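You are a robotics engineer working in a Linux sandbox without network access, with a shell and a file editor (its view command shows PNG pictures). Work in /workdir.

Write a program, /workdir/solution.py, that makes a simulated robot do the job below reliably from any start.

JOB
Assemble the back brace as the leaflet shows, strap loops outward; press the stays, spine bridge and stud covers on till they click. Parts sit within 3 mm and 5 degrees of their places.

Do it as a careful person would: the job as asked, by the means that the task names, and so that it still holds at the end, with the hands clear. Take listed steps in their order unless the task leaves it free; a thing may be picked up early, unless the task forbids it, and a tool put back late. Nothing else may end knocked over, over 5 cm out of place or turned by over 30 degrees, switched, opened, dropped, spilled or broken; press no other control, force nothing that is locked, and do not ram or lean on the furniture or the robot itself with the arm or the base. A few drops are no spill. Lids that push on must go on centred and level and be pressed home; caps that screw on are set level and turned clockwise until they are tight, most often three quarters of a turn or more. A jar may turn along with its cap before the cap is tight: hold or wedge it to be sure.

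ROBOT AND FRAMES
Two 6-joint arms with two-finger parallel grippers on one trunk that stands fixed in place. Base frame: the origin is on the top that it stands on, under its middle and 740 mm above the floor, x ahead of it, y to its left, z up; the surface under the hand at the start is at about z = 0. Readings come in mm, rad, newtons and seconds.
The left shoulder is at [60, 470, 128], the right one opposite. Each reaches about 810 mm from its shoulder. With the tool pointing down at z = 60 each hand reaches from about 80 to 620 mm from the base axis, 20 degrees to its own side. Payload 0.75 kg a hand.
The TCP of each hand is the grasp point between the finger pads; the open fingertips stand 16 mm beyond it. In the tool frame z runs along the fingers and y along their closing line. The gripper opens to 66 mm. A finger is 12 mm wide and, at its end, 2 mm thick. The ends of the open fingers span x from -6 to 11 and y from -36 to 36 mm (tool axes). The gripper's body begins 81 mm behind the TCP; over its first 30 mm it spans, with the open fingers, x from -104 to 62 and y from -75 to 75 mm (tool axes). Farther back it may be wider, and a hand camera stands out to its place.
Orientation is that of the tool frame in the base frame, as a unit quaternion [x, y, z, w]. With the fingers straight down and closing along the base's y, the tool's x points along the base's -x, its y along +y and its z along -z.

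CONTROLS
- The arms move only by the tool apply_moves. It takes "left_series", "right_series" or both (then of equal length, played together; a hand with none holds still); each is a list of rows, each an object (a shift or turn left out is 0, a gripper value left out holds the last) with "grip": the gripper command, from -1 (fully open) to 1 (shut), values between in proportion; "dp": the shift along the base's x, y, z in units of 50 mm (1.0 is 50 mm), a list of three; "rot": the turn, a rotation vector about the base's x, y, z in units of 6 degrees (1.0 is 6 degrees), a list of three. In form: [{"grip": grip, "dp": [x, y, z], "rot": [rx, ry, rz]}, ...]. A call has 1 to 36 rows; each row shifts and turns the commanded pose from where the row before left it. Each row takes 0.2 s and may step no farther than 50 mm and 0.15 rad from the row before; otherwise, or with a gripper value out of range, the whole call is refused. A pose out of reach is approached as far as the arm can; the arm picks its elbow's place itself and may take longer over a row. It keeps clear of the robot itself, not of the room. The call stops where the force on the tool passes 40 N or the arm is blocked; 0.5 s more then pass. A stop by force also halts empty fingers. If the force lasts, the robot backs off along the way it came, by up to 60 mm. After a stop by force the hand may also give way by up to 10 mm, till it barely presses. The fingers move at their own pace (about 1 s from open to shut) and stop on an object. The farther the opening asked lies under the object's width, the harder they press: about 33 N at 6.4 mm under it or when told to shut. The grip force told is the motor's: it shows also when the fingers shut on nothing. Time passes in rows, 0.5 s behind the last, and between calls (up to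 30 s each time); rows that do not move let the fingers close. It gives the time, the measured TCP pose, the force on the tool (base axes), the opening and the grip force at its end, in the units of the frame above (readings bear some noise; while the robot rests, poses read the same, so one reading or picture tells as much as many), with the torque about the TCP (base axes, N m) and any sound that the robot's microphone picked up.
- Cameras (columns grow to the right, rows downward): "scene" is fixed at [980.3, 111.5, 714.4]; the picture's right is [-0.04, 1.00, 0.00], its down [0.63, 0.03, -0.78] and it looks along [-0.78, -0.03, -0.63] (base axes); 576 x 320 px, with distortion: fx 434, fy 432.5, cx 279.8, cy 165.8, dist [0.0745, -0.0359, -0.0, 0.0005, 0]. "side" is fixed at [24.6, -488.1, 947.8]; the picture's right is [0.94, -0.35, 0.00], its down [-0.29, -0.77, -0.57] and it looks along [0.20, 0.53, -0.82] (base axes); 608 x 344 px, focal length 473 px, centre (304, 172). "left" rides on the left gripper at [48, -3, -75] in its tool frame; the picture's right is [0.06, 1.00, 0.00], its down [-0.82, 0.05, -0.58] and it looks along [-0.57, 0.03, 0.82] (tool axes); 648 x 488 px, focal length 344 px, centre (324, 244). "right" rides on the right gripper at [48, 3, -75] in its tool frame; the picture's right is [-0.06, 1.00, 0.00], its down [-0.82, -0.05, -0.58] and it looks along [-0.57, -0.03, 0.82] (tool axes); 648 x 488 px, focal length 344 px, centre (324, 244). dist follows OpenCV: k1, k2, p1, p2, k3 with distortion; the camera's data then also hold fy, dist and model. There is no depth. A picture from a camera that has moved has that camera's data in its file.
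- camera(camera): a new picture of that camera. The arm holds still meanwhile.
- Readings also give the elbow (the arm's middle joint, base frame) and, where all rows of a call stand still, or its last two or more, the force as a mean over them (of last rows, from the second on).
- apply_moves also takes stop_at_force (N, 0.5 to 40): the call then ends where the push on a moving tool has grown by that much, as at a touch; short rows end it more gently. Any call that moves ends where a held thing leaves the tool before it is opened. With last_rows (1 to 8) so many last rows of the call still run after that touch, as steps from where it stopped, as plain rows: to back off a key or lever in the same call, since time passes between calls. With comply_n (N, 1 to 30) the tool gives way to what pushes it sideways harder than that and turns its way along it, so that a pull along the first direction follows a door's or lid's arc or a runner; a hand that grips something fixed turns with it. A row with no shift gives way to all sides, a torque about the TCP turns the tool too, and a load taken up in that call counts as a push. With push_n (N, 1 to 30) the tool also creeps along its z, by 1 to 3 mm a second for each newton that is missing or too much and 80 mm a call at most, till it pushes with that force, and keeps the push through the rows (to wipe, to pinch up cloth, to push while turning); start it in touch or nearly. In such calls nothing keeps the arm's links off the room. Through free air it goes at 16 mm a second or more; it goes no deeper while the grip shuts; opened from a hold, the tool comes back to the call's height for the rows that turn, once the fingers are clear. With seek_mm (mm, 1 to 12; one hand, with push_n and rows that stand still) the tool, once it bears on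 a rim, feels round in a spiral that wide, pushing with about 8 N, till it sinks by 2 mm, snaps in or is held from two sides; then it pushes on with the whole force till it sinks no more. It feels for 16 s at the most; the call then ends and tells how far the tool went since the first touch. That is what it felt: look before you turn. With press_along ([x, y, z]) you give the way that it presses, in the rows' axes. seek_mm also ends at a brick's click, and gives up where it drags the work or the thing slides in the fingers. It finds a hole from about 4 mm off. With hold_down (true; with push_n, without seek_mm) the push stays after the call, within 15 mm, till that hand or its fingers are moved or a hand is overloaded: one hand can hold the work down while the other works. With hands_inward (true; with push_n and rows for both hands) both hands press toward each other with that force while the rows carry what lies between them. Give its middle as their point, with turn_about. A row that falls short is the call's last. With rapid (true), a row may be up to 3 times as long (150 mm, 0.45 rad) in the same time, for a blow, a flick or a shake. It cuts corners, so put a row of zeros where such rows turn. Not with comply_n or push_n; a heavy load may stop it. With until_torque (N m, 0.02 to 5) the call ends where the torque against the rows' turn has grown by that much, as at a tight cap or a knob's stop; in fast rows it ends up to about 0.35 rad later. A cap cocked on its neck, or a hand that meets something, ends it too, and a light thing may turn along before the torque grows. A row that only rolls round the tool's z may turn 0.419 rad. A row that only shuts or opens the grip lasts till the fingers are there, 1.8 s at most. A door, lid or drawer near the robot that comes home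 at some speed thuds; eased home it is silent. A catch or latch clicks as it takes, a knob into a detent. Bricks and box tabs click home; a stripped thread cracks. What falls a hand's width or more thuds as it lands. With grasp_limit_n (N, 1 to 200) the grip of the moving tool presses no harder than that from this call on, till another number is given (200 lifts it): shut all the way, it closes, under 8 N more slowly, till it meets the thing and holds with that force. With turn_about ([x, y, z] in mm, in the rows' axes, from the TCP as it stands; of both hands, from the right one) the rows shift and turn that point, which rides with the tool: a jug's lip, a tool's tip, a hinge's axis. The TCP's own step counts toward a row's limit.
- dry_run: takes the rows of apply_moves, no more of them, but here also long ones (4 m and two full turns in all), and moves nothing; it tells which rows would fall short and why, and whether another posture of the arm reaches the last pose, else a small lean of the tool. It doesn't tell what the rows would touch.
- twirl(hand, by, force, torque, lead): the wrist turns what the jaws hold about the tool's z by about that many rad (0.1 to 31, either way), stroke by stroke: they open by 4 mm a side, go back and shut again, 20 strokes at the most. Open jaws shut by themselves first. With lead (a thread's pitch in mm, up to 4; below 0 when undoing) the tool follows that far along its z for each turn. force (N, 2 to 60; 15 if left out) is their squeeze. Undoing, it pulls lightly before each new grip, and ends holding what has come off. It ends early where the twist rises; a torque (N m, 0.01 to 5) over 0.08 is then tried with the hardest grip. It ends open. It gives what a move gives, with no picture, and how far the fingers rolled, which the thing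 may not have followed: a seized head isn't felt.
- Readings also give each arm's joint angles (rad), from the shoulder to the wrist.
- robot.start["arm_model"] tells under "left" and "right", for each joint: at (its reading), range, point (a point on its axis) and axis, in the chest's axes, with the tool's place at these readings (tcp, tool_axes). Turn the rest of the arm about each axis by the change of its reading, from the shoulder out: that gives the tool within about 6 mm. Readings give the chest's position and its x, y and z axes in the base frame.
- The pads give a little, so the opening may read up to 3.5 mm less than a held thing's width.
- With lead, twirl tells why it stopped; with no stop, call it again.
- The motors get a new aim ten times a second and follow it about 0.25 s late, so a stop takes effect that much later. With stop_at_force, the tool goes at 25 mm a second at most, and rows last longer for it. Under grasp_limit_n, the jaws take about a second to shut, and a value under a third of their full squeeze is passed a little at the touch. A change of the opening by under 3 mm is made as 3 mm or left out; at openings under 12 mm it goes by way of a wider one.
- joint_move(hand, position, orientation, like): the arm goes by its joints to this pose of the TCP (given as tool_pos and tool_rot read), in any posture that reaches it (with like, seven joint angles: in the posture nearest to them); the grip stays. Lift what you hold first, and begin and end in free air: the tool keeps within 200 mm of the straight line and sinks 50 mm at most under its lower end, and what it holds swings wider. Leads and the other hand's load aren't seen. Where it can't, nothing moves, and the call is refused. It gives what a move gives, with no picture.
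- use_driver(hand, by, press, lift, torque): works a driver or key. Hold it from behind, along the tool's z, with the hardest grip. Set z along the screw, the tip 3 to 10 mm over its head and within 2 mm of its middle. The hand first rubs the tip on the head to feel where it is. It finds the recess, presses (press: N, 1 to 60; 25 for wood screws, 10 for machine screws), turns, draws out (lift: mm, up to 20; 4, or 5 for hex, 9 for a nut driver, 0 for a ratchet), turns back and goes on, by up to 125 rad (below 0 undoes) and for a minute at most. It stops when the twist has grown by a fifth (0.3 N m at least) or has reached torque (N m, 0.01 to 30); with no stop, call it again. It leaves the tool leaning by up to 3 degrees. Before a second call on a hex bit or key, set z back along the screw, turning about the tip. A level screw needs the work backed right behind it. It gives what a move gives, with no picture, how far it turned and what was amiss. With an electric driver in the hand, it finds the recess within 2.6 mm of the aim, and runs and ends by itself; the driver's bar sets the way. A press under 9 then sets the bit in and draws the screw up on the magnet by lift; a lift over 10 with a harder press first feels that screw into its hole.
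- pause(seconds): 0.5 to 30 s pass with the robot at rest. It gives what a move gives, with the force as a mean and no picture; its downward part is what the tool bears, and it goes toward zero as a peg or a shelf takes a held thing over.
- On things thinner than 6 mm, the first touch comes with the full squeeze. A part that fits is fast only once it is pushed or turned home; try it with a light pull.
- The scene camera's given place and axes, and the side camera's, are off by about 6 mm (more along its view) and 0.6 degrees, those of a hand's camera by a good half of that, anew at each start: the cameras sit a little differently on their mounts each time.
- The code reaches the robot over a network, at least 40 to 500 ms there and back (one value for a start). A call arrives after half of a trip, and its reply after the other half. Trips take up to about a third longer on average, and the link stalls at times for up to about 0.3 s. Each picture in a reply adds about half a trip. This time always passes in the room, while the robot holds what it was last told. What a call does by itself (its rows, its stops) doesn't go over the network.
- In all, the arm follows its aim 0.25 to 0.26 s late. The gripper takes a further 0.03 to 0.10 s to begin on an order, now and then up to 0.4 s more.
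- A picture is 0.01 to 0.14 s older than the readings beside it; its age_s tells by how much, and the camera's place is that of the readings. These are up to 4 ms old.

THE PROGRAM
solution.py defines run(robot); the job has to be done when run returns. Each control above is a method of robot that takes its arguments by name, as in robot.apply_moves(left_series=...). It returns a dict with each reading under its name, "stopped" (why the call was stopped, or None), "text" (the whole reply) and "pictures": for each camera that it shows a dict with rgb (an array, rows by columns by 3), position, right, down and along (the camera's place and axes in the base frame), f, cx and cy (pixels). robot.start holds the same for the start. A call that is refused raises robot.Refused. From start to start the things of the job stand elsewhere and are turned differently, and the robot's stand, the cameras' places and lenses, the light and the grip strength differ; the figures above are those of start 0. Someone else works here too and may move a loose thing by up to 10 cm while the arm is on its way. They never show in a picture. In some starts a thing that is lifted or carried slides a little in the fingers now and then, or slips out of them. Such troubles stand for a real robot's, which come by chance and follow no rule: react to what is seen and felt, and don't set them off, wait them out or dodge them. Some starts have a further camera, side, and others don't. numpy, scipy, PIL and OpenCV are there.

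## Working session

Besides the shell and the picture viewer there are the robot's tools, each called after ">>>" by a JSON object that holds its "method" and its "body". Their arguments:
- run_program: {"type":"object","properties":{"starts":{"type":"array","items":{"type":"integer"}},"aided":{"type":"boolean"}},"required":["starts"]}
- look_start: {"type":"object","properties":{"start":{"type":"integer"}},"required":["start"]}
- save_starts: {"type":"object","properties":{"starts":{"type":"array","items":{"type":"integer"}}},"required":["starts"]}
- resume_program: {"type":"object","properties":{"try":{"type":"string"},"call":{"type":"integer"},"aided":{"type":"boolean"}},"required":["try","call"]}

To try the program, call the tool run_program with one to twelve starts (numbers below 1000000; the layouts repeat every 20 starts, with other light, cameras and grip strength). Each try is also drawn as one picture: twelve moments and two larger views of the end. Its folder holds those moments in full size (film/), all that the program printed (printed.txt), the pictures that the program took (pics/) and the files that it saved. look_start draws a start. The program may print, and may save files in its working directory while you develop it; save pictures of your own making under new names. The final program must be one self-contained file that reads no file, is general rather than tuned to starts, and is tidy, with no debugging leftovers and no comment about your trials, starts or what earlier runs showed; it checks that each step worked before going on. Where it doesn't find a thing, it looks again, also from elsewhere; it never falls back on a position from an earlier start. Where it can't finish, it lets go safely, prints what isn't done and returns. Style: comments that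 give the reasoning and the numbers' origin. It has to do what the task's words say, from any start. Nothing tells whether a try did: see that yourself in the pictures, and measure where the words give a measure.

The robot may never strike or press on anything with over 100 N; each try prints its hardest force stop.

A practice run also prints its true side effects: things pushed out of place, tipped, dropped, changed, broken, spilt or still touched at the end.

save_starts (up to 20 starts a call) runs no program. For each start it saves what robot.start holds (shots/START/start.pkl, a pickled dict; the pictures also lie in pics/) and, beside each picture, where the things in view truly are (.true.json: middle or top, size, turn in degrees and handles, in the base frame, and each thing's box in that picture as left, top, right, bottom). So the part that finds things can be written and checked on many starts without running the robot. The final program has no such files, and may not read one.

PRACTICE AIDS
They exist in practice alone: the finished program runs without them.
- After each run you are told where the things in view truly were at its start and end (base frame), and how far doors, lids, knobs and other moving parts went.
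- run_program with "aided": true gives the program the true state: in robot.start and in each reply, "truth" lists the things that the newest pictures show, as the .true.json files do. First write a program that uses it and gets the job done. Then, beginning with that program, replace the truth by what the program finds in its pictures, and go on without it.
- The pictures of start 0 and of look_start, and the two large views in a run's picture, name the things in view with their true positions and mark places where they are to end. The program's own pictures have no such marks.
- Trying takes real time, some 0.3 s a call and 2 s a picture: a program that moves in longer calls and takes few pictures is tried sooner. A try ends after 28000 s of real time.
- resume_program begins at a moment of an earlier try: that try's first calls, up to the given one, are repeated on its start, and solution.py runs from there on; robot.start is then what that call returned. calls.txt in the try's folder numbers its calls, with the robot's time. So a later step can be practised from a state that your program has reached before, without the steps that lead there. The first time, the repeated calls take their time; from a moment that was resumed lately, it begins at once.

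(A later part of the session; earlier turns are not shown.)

```bash
cd /workdir && cat src/f_arm.py
```

```text
# ----------------------------------------------------------------------------------------------
# An arm: its kinematics, what its readings get wrong, and moves that allow for its friction.
# ----------------------------------------------------------------------------------------------

DOWN = np.diag([-1.0, 1.0, -1.0])  # fingers straight down, closing along y
FULL_OPENING = 66.0
WRIST_FOLD, WRIST_REACH = 215.0, 566.0  # shoulder to wrist; the controller gives about 180 to 575
MAST_BERTH = 85.0  # the mast's radius of 22, half the wrist's width of 90, and some room
HOVER = 70.0  # fingertips' height for a close look; the studs reach 39 mm
RUN_IN = 26.0  # mm that Arm.settle needs above its target
ROW_SHIFT, ROW_TURN = 35.0, 0.135  # below the 50 mm and 0.15 rad that a row may step
# A moving joint trails its command by its friction over its stiffness, and all rest a little off
# it for their weight (rad, shoulder to wrist; read off slow sweeps to and fro).
FRICTION = np.array([4.5, 11.5, 7.0, 4.0, 2.5, 5.0]) / 1000
STIFFNESS = np.array([43, 265, 227, 10.4, 37, 10.4]) * 1000  # N mm for each rad
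DROOP = np.array([0.0, 0.039, 0.033, 0.1, 0.05, 0.0]) / 1000  # rad for each mm of the gripper's lever


class Trouble(Exception):
    """A step went wrong in a way that a fresh look and another try may mend."""


def orthonormal(columns):
    left, _, right = np.linalg.svd(np.transpose(columns))
    return left @ right


def leaning(yaw=0.0, pitch=0.0):
    """Tool axes, turned by yaw from DOWN, with the fingertips swung away from the camera by pitch."""
    return rot(Z * yaw) @ rot(-Y * pitch) @ DOWN


def turning(axes, points, about):
    """The step of a pose at `about` for a unit turn round each axis: one column each."""
    return np.vstack([np.cross(axes, about - points).T, np.transpose(axes)])


def shifting(pivot, about):
    """Turns a step of a body about the pivot into the same step about another point."""
    return np.c_[np.eye(6, 3), turning(np.eye(3), pivot, about)]


class Chain:
    """The six joints as robot.start["arm_model"] gives them."""

    def __init__(self, model, chest):
        self.used = [i for i, (low, high) in enumerate(model["range"]) if low < high]
        self.at, self.range, self.points, self.axes = (
            np.array(model[key], float)[self.used] for key in ("at", "range", "point", "axis"))
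        self.points, self.axes = self.points + chest, unit(self.axes)
        self.tool = pose(np.add(model["tcp"], chest), orthonormal(model["tool_axes"]))
        self.shoulder = self.points[1]
        self.wrist = apply(inv(self.tool), self.points[4])

    def forward(self, joints):
        """The tool's pose, and each joint's axis and a point on it."""
        T, axes, points = np.eye(4), np.empty((6, 3)), np.empty((6, 3))
        for i, (axis, point) in enumerate(zip(self.axes, self.points)):
            axes[i], points[i] = T[:3, :3] @ axis, apply(T, point)
            turn = rot(axis * (joints[i] - self.at[i]))
            T = T @ pose(point - turn @ point, turn)
        return T @ self.tool, axes, points

    def inverse(self, target, joints):
        """Newton's method from the given joints on."""
        for _ in range(40):
            T, axes, points = self.forward(joints)
            step = np.linalg.solve(turning(axes, points, T[:3, 3]), gap(target, T))
            largest = np.abs(step).max()
            joints = joints + step * min(1, 0.4 / max(largest, 1e-9))
            if largest < 1e-4:
                return joints
        raise Trouble("the arm cannot reach where it has to go")

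    def stretch(self, target):
        return np.linalg.norm(apply(target, self.wrist) - self.shoulder)

    def posture(self, target):
        """The joints that reach the pose with the elbow up."""
        out, now = apply(target, self.wrist) - self.shoulder, self.points[4] - self.shoulder
        swing = wrap(np.arctan2(out[1], out[0]) - np.arctan2(now[1], now[0]))
        joints = self.at + np.eye(6)[0] * swing * self.axes[0, 2]
        T, axes, _ = self.forward(joints)
        joints[5] += wrap(yaw_of(target) - yaw_of(T)) * np.sign(axes[5, 2])
        joints = self.inverse(target, joints)
        joints[5] = wrap(joints[5])
        return joints

    def within(self, joints, margin):
        return ((joints > self.range[:, 0] + margin) & (joints < self.range[:, 1] - margin)).all()

    def reaches(self, target):
        """Whether the pose can be planned for, with enough to spare for corrections."""
        out = (apply(target, self.wrist) - self.shoulder)[:2]
        # The mast stands at the origin, and the arm's links pass over the line from shoulder to wrist.
        berth = np.linalg.norm(self.shoulder[:2] + out * np.clip(-self.shoulder[:2] @ out / (out @ out), 0, 1))
        if berth > MAST_BERTH and WRIST_FOLD < self.stretch(target) <= WRIST_REACH + 4:
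            with contextlib.suppress(Trouble):
                joints = self.posture(target)
                return self.within(joints, 0.12) and joints[4] > 0.5  # a straight wrist steers badly
        return False


class Arm:
    """Poses are true ones, in the frame in which the panel is located, unless they are called read."""

    # Unknown at the start: the joints' zeros (the robot's data give 2 to 6 degrees in all), where
    # the arm stands from the panel, and what the fingers leave open about the camera's mount.
    PRIOR = np.diag(1 / np.r_[(np.array([0.1, 1.5, 1.5, 3.0, 2.5, 3.0]) * DEG) ** 2,
                              np.diag(spread(40, 40, 6, 0.4, 0.4, 6)), np.diag(spread(0.4, 0.4, 0.6, 0.2, 0.2, 0.2))])
    UNEXPLAINED = spread(0.2, 0.2, 0.2, 0.06, 0.06, 0.06)  # of the camera's pose, once these are known

    def __init__(self, robot, hand):
        self.robot, self.hand = robot, hand
        self.side = 1 if hand == "left" else -1
        start = robot.start
        self.chain = Chain(start["arm_model"][hand], np.array(start["chest position"]))
        self.base = np.eye(4)  # the robot's base frame in the world frame, roughly
        self.errors, self.covariance = np.zeros(18), np.linalg.inv(self.PRIOR)
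        self.sightings = []
        self.clicks = 0
        self.astray = False  # whether the commanded pose is another than the rows add up to
        self.joints = self.chain.at
        self.note(start)
        self.find_mount(start["pictures"].get(hand) or robot.camera(camera=hand)["pictures"][hand])
        self.drift, self.friction = np.zeros(6), FRICTION
        self.take_aim()

    # Readings and their errors.

    def call(self, control, **arguments):
        try:
            reply = getattr(self.robot, control)(**arguments)
        except self.robot.Refused as refusal:
            raise Trouble(f"the robot refused: {refusal}") from None
        self.clicks += any(sound in str(reply.get("heard")) for sound in ("snap", "click"))
        self.astray |= "out of reach" in reply["text"]
        if self.hand + "_tool_pos" in reply:
            self.note(reply)
        return reply

    def note(self, reply):
        read = pose(reply[self.hand + "_tool_pos"], Rotation.from_quat(reply[self.hand + "_tool_rot"]).as_matrix())
        self.joints = self.chain.inverse(read, np.array(reply[self.hand + "_joint angles"])[self.chain.used])
        self.opening = reply[self.hand + "_grip_width"]
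        self.force = np.array(reply[self.hand + "_force"])
        self.reply = reply  #DEBUG

    def stand(self):
        shoulder = pose(self.chain.shoulder)
        return nudged(self.base @ shoulder, self.errors[6:12]) @ inv(shoulder)

    def tool(self, joints=None):
        return self.stand() @ self.chain.forward((self.joints if joints is None else joints) + self.errors[:6])[0]

    def rates(self, joints, about):
        """The step of a pose that rides with the tool at `about`, for a unit turn of each joint."""
        _, axes, points = self.chain.forward(joints + self.errors[:6])
        stand = self.stand()
        return turning(axes @ stand[:3, :3].T, apply(stand, points), about)

    def solve(self, target, near=None):
        """The readings at which the tool truly has that pose."""
        target = inv(self.stand()) @ target
        return (self.chain.posture(target) if near is None else self.chain.inverse(target, near + self.errors[:6])) - self.errors[:6]

    def reaches(self, target):
        return self.chain.reaches(inv(self.stand()) @ target)

    def stretch(self, target):
        return self.chain.stretch(inv(self.stand()) @ target)

    def shoulder(self):
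        return apply(self.stand(), self.chain.shoulder)

    def overhead(self, T, height):
        """T with the fingertips at least that high, drawn toward the shoulder if the reach demands it."""
        T = raised(T, max(height - apply(T, TIP)[2], 0))
        inward = unit((self.shoulder() - T[:3, 3]) * [1, 1, 0])
        for _ in range(100):
            if self.stretch(T) > WRIST_REACH + 4:
                T = pose(2 * inward) @ T
            else:
                break
        return T

    def hover(self, tool):
        """Where to look from before going to that pose.  Drawn back along its own axis, a leaning
        hand keeps the spot in the picture."""
        height = max(HOVER - apply(tool, TIP)[2], RUN_IN)
        return self.overhead(tool @ pose(Z * height / min(tool[2, 2], -0.6)), HOVER)

    # The camera.

    def find_mount(self, picture):
        """The camera's true pose on the gripper, from where it sees the fingers."""
        camera = pose(picture["position"], orthonormal([picture[key] for key in ("right", "down", "along")]))
        self.read_mount = inv(self.chain.forward(self.joints)[0]) @ camera
        guess = inv(self.read_mount)
        lever = shifting(np.zeros(3), guess[:3, 3])
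        fit = Fit([View(picture, np.eye(4))], finger_shape(self.opening), guess,
                  lever @ spread(2.2, 2.2, 4.5, 0.35, 0.35, 0.35) @ lever.T)
        self.finger_mount = inv(fit.pose)

    def camera(self, joints):
        """The camera's pose, and its step for each of the unknown errors."""
        tool = self.tool(joints)
        camera = tool @ nudged(self.finger_mount, self.errors[12:])
        about = camera[:3, 3]
        stand = shifting(self.shoulder(), about)
        return camera, np.c_[self.rates(joints, about), stand, np.kron(np.eye(2), tool[:3, :3])]

    def look(self):
        picture = self.call("camera", camera=self.hand)["pictures"][self.hand]
        camera = pose(picture["position"], orthonormal([picture[key] for key in ("right", "down", "along")]))
        joints = self.chain.inverse(camera @ inv(self.read_mount), self.joints)
        view = View(picture, self.camera(joints)[0])
        view.arm, view.joints, view.opening = self, joints, self.opening
        view.free = free_of_fingers(view, self.finger_mount, self.opening)
        return view

    def sight(self, view, guess=None):
        """Fits the panel to a view.  Returns the fit and the camera's pose that it implies.
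         A guess is a camera pose and its covariance about the world's origin."""
        camera, rates = self.camera(view.joints)
        if guess is None:
            lever = shifting(camera[:3, 3], np.zeros(3))
            guess = camera, lever @ (rates @ self.covariance @ rates.T + 2 * self.UNEXPLAINED) @ lever.T
        view.camera = guess[0]
        fit = Fit([view], PANEL, np.eye(4), guess[1])
        view.camera = camera
        return fit, inv(fit.pose) @ guess[0]

    def learn(self, view, fit, camera):
        """Adds a sighting and solves for the errors again, from all sightings so far."""
        lever = shifting(camera[:3, 3], np.zeros(3))
        information = lever.T @ fit.information @ lever
        information = np.linalg.solve(np.eye(6) + information @ self.UNEXPLAINED, information)
        self.sightings.append((view.joints, camera, information))
        for _ in range(4):
            normal, pull = self.PRIOR.copy(), -self.PRIOR @ self.errors
            for joints, seen, information in self.sightings:
                expected, rates = self.camera(joints)
                miss = gap(seen, expected)
                weight = 1 if seen is camera and _ < 2 else 1 / (1 + miss @ information @ miss / 20)
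                normal += weight * rates.T @ information @ rates
                pull += weight * rates.T @ information @ miss
            self.covariance = np.linalg.inv(normal)
            self.errors = self.errors + self.covariance @ pull
        view.camera = self.camera(view.joints)[0]

    # Moving.

    def sag(self, joints):
        """How far each joint rests off its command, for the weight that hangs from it."""
        return self.drift - DROOP * self.rates(joints, apply(self.tool(joints), -120 * Z))[2]

    def take_aim(self):
        """Rows count from the commanded pose, which is unknown at the start and after a row has been
        stopped or has fallen short.  A move by joints to where the arm stands anyway sets it."""
        self.astray = False
        self.command = self.joints - self.sag(self.joints)
        self.aim = self.chain.forward(self.command)[0]
        like = np.zeros(7)
        like[self.chain.used] = self.command
        with contextlib.suppress(Trouble):  # the aim is then some mm out, which the drift takes up
            self.call("joint_move", hand=self.hand, position=list(self.aim[:3, 3]), like=list(like),
                      orientation=list(Rotation.from_matrix(self.aim[:3, :3]).as_quat()))

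    def rows(self, rows):
        return self.call("apply_moves", **{self.hand + "_series": rows})

    def send(self, commands, opening=None, rest=1, shift=ROW_SHIFT):
        """Takes the commanded joints through the given ones."""
        rows = []
        for command in commands:
            change, pace = command - self.command, 0
            for joints in np.linspace(self.command, command, 5):
                T, axes, points = self.chain.forward(joints)
                step = turning(axes, points, T[:3, 3]) @ change
                pace = max(pace, np.linalg.norm(step[:3]) / shift, np.linalg.norm(step[3:]) / ROW_TURN)
            count = int(max(pace, np.abs(change).max() / ROW_TURN)) + 1
            for joints in np.linspace(self.command, command, count + 1)[1:]:
                aim = self.chain.forward(joints)[0]
                step = gap(aim, self.aim)
                rows.append({"dp": list(step[:3] / 50), "rot": list(step[3:] / (6 * DEG))})
                self.aim = aim
            self.command = command
        rows += [{} for _ in range(rest)]
        if opening is not None:
            rows[0]["grip"] = 1 - 2 * opening / FULL_OPENING
        for first in range(0, len(rows), 36):
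            stopped = self.rows(rows[first:first + 36])["stopped"]
            if stopped:
                self.rows([{"dp": [0, 0, 0.3]}] * 2 + [{}])  # a move by joints has to begin in free air
                self.take_aim()
                raise Trouble(f"the {self.hand} arm was stopped: {stopped}")

    def follow(self, path, **options):
        """Takes the readings through the given joints: each command leads by its joint's friction."""
        commands, before = [], self.joints
        for joints in path:
            went, before = joints - before, joints
            commands.append(joints - self.sag(joints) + self.friction * np.clip(went / (0.3 * FRICTION), -1, 1))
        self.send(commands, **options)
        miss = np.clip(self.joints - path[-1], -0.008, 0.008) * (np.abs(went) > 2 * FRICTION)
        self.drift = self.drift + 0.15 * miss
        self.friction = np.clip(self.friction - 0.1 * miss * np.sign(went), FRICTION / 2, FRICTION * 2)

    def straight(self, target, pitch=20.0):
        """Joints along the straight line from the tool to the target."""
        start, path = self.tool(), [self.joints]
        step = gap(target, start)
        count = int(np.linalg.norm(step[:3]) / pitch) + 1
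        for share in np.arange(1, count + 1) / count:
            path.append(self.solve(nudged(start, step * share), path[-1]))
        return path[1:]

    def slide(self, target, **options):
        self.follow(self.straight(target), **options)

    def miss(self, target, point):
        return apply(target, point) - apply(self.tool(), point)

    def sink(self, depth, target=None, point=TIP, gain=0.5):
        """A short step down, steering a point of the tool toward its place in the target pose.

        Going down keeps shoulder, elbow and wrist sliding, so they follow small corrections; the
        controller scatters their aims by half a millimetre, hence the gain.  The other joints
        stand still, and are taken across their play only where they are out."""
        now = self.tool()
        rates = self.rates(self.joints, apply(now, point))
        across = unit(rates[:3, 0])
        miss = np.zeros(3) if target is None else self.miss(target, point) * [1, 1, 0]
        shift = gain * (miss - across * (miss @ across)) - Z * depth
        change = np.linalg.solve(rates, np.r_[shift, 0, 0, 0])
        command = self.command + change
        turns = np.zeros(6)
        if abs(miss @ across) > 0.25:
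            turns[0] = miss @ across / np.linalg.norm(rates[:3, 0])
        yaw = 0 if target is None else gap(target, now)[5] - turns[0] * rates[5, 0]
        if abs(yaw) > 0.25 * DEG:
            turns[5] = yaw / rates[5, 5]
        still = [0, 3, 5]
        turns += change * (np.abs(change) > 0.001)
        command[still] = (self.joints - self.sag(self.joints) + turns + 0.8 * self.friction * np.sign(turns))[still]
        self.send([command], shift=2.0)

    def settle(self, target, point=TIP, steps=4):
        """Comes down on the target in steps of 2.5 mm."""
        final = self.solve(target, self.joints)
        above = self.solve(raised(target, 2.5 * steps), final)
        self.follow([self.solve(raised(target, 2.5 * steps + 14), above)], rest=0)
        self.follow([above], shift=6.0)
        for left in range(steps, 0, -1):
            self.sink(max(1.6, -self.miss(target, point)[2] / left), target, point, 0.8 if left == steps else 0.5)
            if self.miss(target, point)[2] > -0.8:
                break
        return self.miss(target, point)

    def lower(self, target, point=TIP, entry=0.0, stop=0.0):
        """Comes down to `stop` mm above the target, or till something bears about 5 N (the arm gives
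        0.9 N for each mm that it lags), and returns the height that is left.  Below the entry the
        work guides the hand, so it is steered no longer."""
        self.settle(raised(target, entry + 3), point)
        lag, height = 0.0, -self.miss(target, point)[2]
        while height > stop + 0.6 and lag < (5.5 if self.force[2] > 3.5 else 9):
            guided = height < entry - 3.5
            depth = np.clip(height - stop, 2, 4) if guided and lag < 1.5 else 2.0
            self.sink(depth, None if guided else target, point)
            before, height = height, -self.miss(target, point)[2]
            lag = max(lag + depth - (before - height), 0)
            self.debug_trace(self.miss(target, point))  #DEBUG
        return height

    def relax(self):
        """Takes back whatever the arm bears on."""
        self.follow([self.joints], shift=8.0)

    def jaws(self, opening):
        self.rows([{"grip": 1 - 2 * opening / FULL_OPENING}])

    def push(self, joints, force):
        """Bears straight down at those joints' pose.  The arm is a spring that is softer in some
        directions than in others, so each joint is commanded past them by its own share."""
        torques = -force * self.rates(joints, apply(self.tool(joints), TIP))[2]
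        self.send([joints - self.sag(joints) + torques / STIFFNESS], shift=4.0)

    def press(self, forces):
        """Bears down with these forces in turn till something clicks.  A push that is not straight
        does not get the work home, and a stretched arm is so stiff along its length that a millimetre
        makes 8 N; so wherever the fingertips stray, the next push aims back.  From 30 N on it also
        rocks a little, which frees both the work and the joints' friction."""
        start = aim = self.tool()
        joints, short = self.joints, 0.0
        rock = unit(np.cross(self.rates(joints, start[:3, 3])[:3, 0], Z))
        for force in forces:
            if self.clicks:
                break
            rock = -rock
            joints = self.solve(pose(rock * (force >= 30)) @ aim, joints)
            self.push(joints, force + short)
            short = np.clip(short + 0.6 * (force - self.force[2]), -8, 8)
            aim = pose(0.7 * self.miss(start, TIP) * [1, 1, 0]) @ aim
            self.debug_trace(np.r_[self.force.round(), self.miss(start, TIP)])  #DEBUG
```

```bash
cd /workdir && cat src/h_find.py
```

```text
# ----------------------------------------------------------------------------------------------
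# Finding things that may lie anywhere.
# ----------------------------------------------------------------------------------------------

def dark_spots(view):
    """Where small round spots lie at the panel's height that hold less blue than their surroundings."""
    blue = np.log(view.smooth[..., 2] + 8)
    spots = []
    for size in (1.6, 2.6, 4.2):  # px; a vent is 5 to 16 px wide from 400 to 120 mm
        inner = cv2.GaussianBlur(blue, (0, 0), size * 0.6)
        ring = np.rint(circle(2.6 * size, corners=10)).astype(int)
        depth = np.min([np.roll(inner, (y, x), (0, 1)) for x, y in ring], 0) - inner
        rows, columns = np.nonzero((depth > 0.08) & (depth == cv2.dilate(depth, np.ones((7, 7)))) & view.free)
        spots += [(depth[r, c], c, r) for r, c in zip(rows, columns)]
    found = []
    for _, column, row in sorted(spots, reverse=True):
        point = view.on_plane([column, row], PANEL_TOP)
        if np.linalg.norm(point - view.camera[:3, 3]) < 520 and all(np.hypot(*(point[:2] - p)) > 6 for p in found):
            found.append(point[:2])
    return np.array(found[:120]).reshape(-1, 2)


def similarity(model, seen):
    """Factor and origin that take points, given as complex numbers, onto others."""
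    centred = model - model.mean()
    factor = np.vdot(centred, seen) / np.vdot(centred, centred)
    return factor, seen.mean() - factor * model.mean()


def panel_guesses(view):
    """Camera poses in the world frame under which the panel's two rows of vents meet such spots."""
    spots = dark_spots(view) @ [1, 1j]
    vents = VENTS @ [1, 1j]
    ranked = {}
    for a, b in itertools.permutations(spots, 2):
        if abs(abs(b - a) / 32 - 1) > 0.14:  # a tilt of some degrees changes the scale so much
            continue
        for first in vents[:5]:
            scale, centre = (b - a) / 32, a - first * (b - a) / 32
            for limit in (6, 4, 3):
                distance = np.abs(spots - (centre + scale * vents)[:, None])
                met = distance.min(1) < limit
                if met.sum() < 6:
                    break
                scale, centre = similarity(vents[met], spots[distance.argmin(1)[met]])
            else:
                if min(met[:7].sum(), met[7:].sum()) >= 2:
                    key = (round(centre.real / 8), round(centre.imag / 8), round(np.angle(scale) / 0.3))
                    ranked[key] = met.sum(), VENTS[met], spots[distance.argmin(1)[met]]
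    guesses = []
    for _, model, seen in sorted(ranked.values(), key=lambda entry: -entry[0])[:5]:
        pixels = view.project(np.c_[seen.real, seen.imag, np.full(len(seen), PANEL_TOP)])
        lens = np.array([[view.f, 0, view.centre[0]], [0, view.f, view.centre[1]], [0, 0, 1]])
        for sign in (1, -1):  # the vents look the same from either end
            points = np.c_[sign * model, np.full(len(model), PANEL_TOP)]
            scale, centre = similarity(sign * model @ [1, 1j], seen)
            rough = inv(view.camera) @ level(centre.real, centre.imag, 0, np.angle(scale))
            turn, shift = cv2.solvePnPRefineLM(points, pixels, lens, None, rotvec(rough[:3, :3]), rough[:3, 3].copy())
            guesses.append(inv(pose(shift.ravel(), rot(turn))))
    return guesses


def find_panel(view):
    """The panel's fit in a view of an arm that is not yet calibrated, and the camera's pose."""
    best = None
    for camera in panel_guesses(view):
        if np.linalg.norm(camera[2, :3] - view.camera[2, :3]) > 12 * DEG:
            continue
        fit, camera = view.arm.sight(view, guess=(camera, spread(1, 1, 4, 1.5, 1.5, 1)))
        if fit.seen > 120 and fit.support > 0.65 and (best is None or fit.support > best[0].support):
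            best = fit, camera
    return best


ALIKE = np.array([9, 9, 2, 0.04, 0.04, 9])  # poses that differ by less lead a fit to the same end
CELL = 2.0  # mm; the thinnest part is seven cells wide


def seen_from_above(views, z):
    """The views laid onto the plane at that height, each cell from the view that is most nearly
    above it: the cells' places, their colours' logarithms, and that view's number (or -1)."""
    points = np.stack(np.meshgrid(*(np.arange(0, n, CELL) for n in MAP_CELLS), z, indexing="ij"), -1)[:, :, 0]
    points[..., :2] += MAP_CORNER
    steepest, source = np.full(points.shape[:2], 0.45), np.full(points.shape[:2], -1)
    colours = np.full(points.shape, 150, np.float32)
    for number, view in enumerate(views):
        pixels, sight = view.project(points), unit(points - view.camera[:3, 3])
        better = view.shows(pixels) & (sight @ view.camera[:3, 2] > 0.3) & (-sight[..., 2] > steepest)
        colours[better], steepest[better], source[better] = view.colours(pixels)[better], -sight[better, 2], number
    return points, np.log(colours + 8), source


def tinted(logs, tint):
    """Measures in which each colour stands out from board, table and panel.  They are differences
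    of logarithms, so that the light's strength and cast only add a constant."""
    red, green, blue = np.moveaxis(logs, -1, 0)
    return {PURPLE: (red + blue) / 2 - green, ORANGE: red - blue, WHITE: 2 * logs.min(-1) - logs.max(-1),
            DARK: -logs.max(-1) - np.maximum(red - green, 0)}[tint]


def coloured(views, part):
    """Whether the part's top has its colour, since mere edges may be those of what lies under its
    place.  Stays, pulleys and caps stand out from a picture's median by over 0.4, the broad parts,
    which glare, by over 0.3; the board's label, which has a stay's outline, by 0.2."""
    ring = apply(part.pose, np.c_[circle(0.36) * part.kind.size[:2], np.full(24, part.kind.size[2])])
    values = []
    for view in views:
        pixels = view.project(ring)
        usual = np.median(tinted(np.log(view.smooth[::8, ::8] + 8), part.kind.tint)[view.free[::8, ::8]])
        values += list(tinted(np.log(view.colours(pixels) + 8), part.kind.tint)[view.shows(pixels)] - usual)
    return bool(values) and np.median(values) > (0.2 if part.kind.size[1] > 30 else 0.3)


def find_basket(views):
    """A rectangle round the green basket at the height of its rim, or None.  Its far end is seldom
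    in the views, so it is taken to reach 50 mm farther than it is seen."""
    points, logs, _ = seen_from_above(views, BASKET_HEIGHT)
    green = (tinted(logs, PURPLE) < -0.45).astype(np.uint8)  # the basket has about -0.9, the table -0.15
    green = cv2.morphologyEx(green, cv2.MORPH_OPEN, np.ones((2, 2), np.uint8))
    count, labels, stats, _ = cv2.connectedComponentsWithStats(cv2.dilate(green, np.ones((9, 9), np.uint8)))
    if count < 2 or stats[1:, cv2.CC_STAT_AREA].max() < 1000:
        return None
    inside = points[(labels == 1 + stats[1:, cv2.CC_STAT_AREA].argmax()) & (green > 0), :2]
    (x0, y0), (x1, y1) = inside.min(0) - CELL / 2, inside.max(0) + CELL / 2
    return rectangle(x0, x1 + 50, y0, y1)


def likeness(values, kind):
    """For each cell, how well the part's outline parts its colour from that around it (the
    difference of the means over the scatter), at the best yaw; and that yaw."""
    length, width, _ = kind.size
    values = cv2.medianBlur(values - np.median(values), 5)  # wipes out pins, holes, rails and thin shadows
    reach = int(np.hypot(length, width) / 2 / CELL) + 6
    x, y = np.mgrid[-reach:reach + 1, -reach:reach + 1] * CELL
    best, yaws = np.zeros_like(values), np.zeros_like(values)
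    for yaw in np.arange(0, np.pi, 5 * DEG) if kind.turns else [0]:
        along, across = x * np.cos(yaw) + y * np.sin(yaw), y * np.cos(yaw) - x * np.sin(yaw)
        out = np.maximum(np.abs(along) - length / 2, np.abs(across) - width / 2) if kind.turns else np.hypot(x, y) - width / 2
        moments = []
        for zone in (out < -2, (out > 4) & (out < 9)):
            mean, square = (cv2.filter2D(v, -1, zone.astype(np.float32) / zone.sum()) for v in (values, values ** 2))
            moments += [mean, np.maximum(square - mean ** 2, 0)]
        score = (moments[0] - moments[2]) / np.sqrt(moments[1] + moments[3] + 0.01)
        yaws[score > best] = yaw
        best = np.maximum(best, score)
    return best, yaws


def doubt(T, sigmas, pivot=None):
    """Covariance of the pose T from standard deviations along and about its own axes."""
    lever = shifting(T[:3, 3] if pivot is None else pivot, T[:3, 3]) @ np.kron(np.eye(2), T[:3, :3])
    return lever @ spread(*sigmas) @ lever.T


def fit_lying(views, kind, x, y, yaw, ground, others, shift=3.0, turn=3.0, before=None):
    """Fits a part that lies at about that place.  What it rests on gives its height and tilt better
    than a picture can; next to an edge there are several ways for it to lie, and each is tried, as
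    is the pose that it had before.  A tilted pose is freer to fit by chance and has to fit better."""
    def among(T, poses):
        return any(np.abs(gap(T, other) / ALIKE).max() < 1 for other in poses)

    before, guesses, fits = [] if before is None else [before], [], []
    rests = [pose((-dx, -dy, 0)) @ resting(kind, x + dx, y + dy, yaw, ground) for dx, dy in ((0, 0), (4, 0), (-4, 0), (0, 4), (0, -4))]
    for T in rests + before:
        if not among(T, guesses):
            guesses.append(T)
            free = 1 if tilt_of(T) < 0.01 else 3 if tilt_of(T) < 0.2 else 20
            fit = Fit(views, kind.shape, T, doubt(T, (shift, shift, 0.5 * free ** 0.5, 0.4 * free, 0.4 * free, turn)), others)
            fits.append((fit.support - 0.03 * np.log(free) + 0.1 * among(T, before), fit))
    return max(fits, key=lambda entry: entry[0])[1]


def fit_stance(views, kind, x, y, yaw, ground, others, **options):
    """Fits a part as it is thought to lie, and if that leaves doubt, in all its stances.  Of so many
    fits one may do well by chance, so it has to do clearly better.  Returns its kind and the fit."""
    flips = (0, np.pi) if kind.turns == 1 and "before" not in options else (0,)
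    best = max((fit_lying(views, kind, x, y, yaw + flip, ground, others, **options) for flip in flips), key=lambda fit: fit.balance)
    fits = [((best.balance + 0.1 * best.count) * best.quality, kind, best)]
    for stance in kind.stances:
        if kind.upright.turns:
            angles = [yaw + flip for flip in ((0, np.pi) if stance.turns == 1 else (0,)) if stance.shape is not kind.shape]
        else:
            angles = [] if best.support > 0.9 else np.arange(0, 360 / stance.turns, 30) * DEG if stance.turns else [0]
        for angle in angles:
            fit = fit_lying(views, stance, x, y, angle, ground, others, turn=3.0 if kind.upright.turns else 10.0)
            if fit.good and fit.support > 0.65:
                fits.append((fit.balance * fit.quality, stance, fit))
    return max(fits, key=lambda entry: entry[0])[1:]


def nearest(views, point):
    return sorted(views, key=lambda view: np.linalg.norm(view.camera[:3, 3] - point))[:4]


def around(parts, point):
    """The bodies that could hide something at that point."""
    return [(PANEL, np.eye(4))] + [part.body for part in parts if np.linalg.norm(part.pose[:3, 3] - point) < 150]


def covered(points, part):
    return (np.abs(apply(inv(part.pose), points)[..., :2]) < np.array(part.kind.size[:2]) / 2 + 4).all(-1)


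def mistaken(part, known, clear):
    """Whether what was taken for a part is only one of the known ones, seen again.  That it lies on
    top of one of its colour is believed only of a clear fit."""
    return any(other.kind.tint == part.kind.tint and covered(part.pose[:3, 3], other)
               and part.pose[2, 3] < other.top + (-3 if clear else 1)
               and (not part.kind.upright.turns or abs(part.pose[:3, 0] @ other.pose[:3, 1]) < 0.25) for other in known)


def shows_inlay(view, part):
    """Whether a stay has the side with the metal strip, 7 mm wide, on top.  In a pocket the strip
    differs from its borders by over 21 levels somewhere along it, the plain underside by 10."""
    half = part.kind.size[0] / 2 - 10
    x, y = np.meshgrid(np.arange(-half, half), [-4.4, -2.4, 4.4, 2.4])
    pixels = view.project(apply(part.pose, np.stack([x, y, np.full_like(x, STAY_HEIGHT)], -1)))
    colours = view.colours(pixels) * view.shows(pixels).all(0)[:, None]
    left, right = (cv2.blur(colours[i + 1] - colours[i], (1, 9)) for i in (0, 2))
    return (left * right).max() > 15 ** 2


def fit_propped(views, kind, T, eye, others):
    """Fits a part that was seen from the eye to lie as at T, but may be propped up on anything: that
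    shifts its ends along the lines of sight."""
    ray = unit(T[:3, 3] - eye)
    side = unit(np.cross(ray, T[:3, 0]))
    fit = Fit(views, kind.shape, T, doubt(pose(T[:3, 3], np.c_[np.cross(side, ray), side, ray]), (3, 3, 10, 12, 10, 3)), others)
    return Fit(views, kind.shape, fit.pose, doubt(fit.pose, (2, 2, 2, 5, 3, 2)), others)


class Search:
    """Finds a loose part for each of the wanted kinds, besides the known parts.  Suspects are the
    spots at which a part was thought to be but could not be taken."""

    HEIGHT = 15.0  # about the middle of the heights at which parts lie

    def __init__(self, views, wanted, known, suspects):
        self.views, self.wanted, self.known, self.suspects = views, list(wanted), known, suspects
        self.found, self.doubtful = [], []

    def admits(self, kind, fit):
        part = Part(kind, fit.pose)
        return (kind.upright in self.wanted and not mistaken(part, self.known + self.found, fit.quality > 0.7)
                and coloured(nearest(self.views, part.pose[:3, 3]), part))

    def take(self, kind, fit):
        self.found.append(Part(kind, fit.pose))
        self.wanted.remove(kind.upright)

    def offer(self, kind, fit, likely=True):
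        """Takes a clear fit at once.  The others have to wait till nothing better has turned up."""
        if fit.good and self.admits(kind, fit):
            letdowns = sum(np.linalg.norm(spot - fit.pose[:3, 3]) < 12 for spot in self.suspects)
            if (likely or fit.balance > 200) and fit.quality > 0.6 and not letdowns:
                self.take(kind, fit)
            else:
                self.doubtful.append((max(fit.balance, 1) / 2 ** letdowns, kind, fit))

    def examine(self, kind, point, yaw, view, ground):
        """The kind and fit that best suit what the view shows at that point."""
        views, others = nearest(self.views, point), around(self.known + self.found, point)
        middle = resting(kind, *point[:2], yaw, ground)[2, 3] + kind.size[2] / 2
        x, y, _ = view.on_plane(view.project(point), middle)
        options = [fit_stance(views, kind, x, y, yaw, ground, others)]
        if options[0][1].quality < 0.75:
            for flip in (0, np.pi) if kind.turns == 1 else (0,):
                T = level(x, y, middle - kind.size[2] / 2, yaw + flip)
                fit = fit_propped(views, kind, T, view.camera[:3, 3], others)
                if fit.quality > max(options[0][1].quality + 0.1, 0.5):
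                    options.append((kind, fit))
        return max(options, key=lambda option: option[1].balance)

    def comb(self, ground, barred):
        """Goes through the places whose colours look like a part that is still wanted, the likeliest
        first.  Parts that lie level in the open score over 1.6, propped ones down to half of that."""
        points, logs, source = seen_from_above(self.views, self.HEIGHT)
        scores, yaws = {}, {}
        for kind in set(self.wanted):
            scores[kind], yaws[kind] = likeness(tinted(logs, kind.tint), kind)
            scores[kind][(source < 0) | barred[cells(points)] | (np.abs(points[..., 1]) > 560)] = 0
        struck = []
        for _ in range(70):
            for part in self.known + self.found:  # another may lie on it, but that is looked into last
                if part not in struck:
                    struck.append(part)
                    on_top = covered(points, part) & (ground[cells(points)] < part.top + 1)
                    for kind, score in scores.items():
                        score[on_top & (kind.tint == part.kind.tint)] *= 0.45
            first = max(self.wanted, key=lambda kind: scores[kind].max(), default=None)
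            if first is None or scores[first].max() < 0.5:
                break
            distance = np.linalg.norm(points - points.reshape(-1, 3)[scores[first].argmax()], axis=-1)
            options = []
            # A short part also suits one end of a longer one of its colour, so they are fitted side by side.
            for kind in {kind for kind in self.wanted if kind.tint == first.tint and kind.size[0] >= first.size[0]}:
                near = scores[kind] * (distance <= min((kind.size[0] - first.size[0]) / 2, 25))
                cell = np.unravel_index(near.argmax(), near.shape)
                if near[cell] > 0.5:
                    options.append(self.examine(kind, points[cell], yaws[kind][cell], self.views[source[cell]], ground))
                    self_debug(options[-1][0], points[cell], near[cell], options[-1][1], self)  #DEBUG
            self.offer(*max(options, key=lambda option: (option[1].good, option[1].balance)), likely=scores[first].max() > 1.6)
            scores[first][distance < 6 + first.size[0] / 6] = 0
        for _, kind, fit in sorted(self.doubtful, key=lambda entry: -entry[0]):
            if self.admits(kind, fit):
                self.take(kind, fit)


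def self_debug(*a): pass  #DEBUG
```

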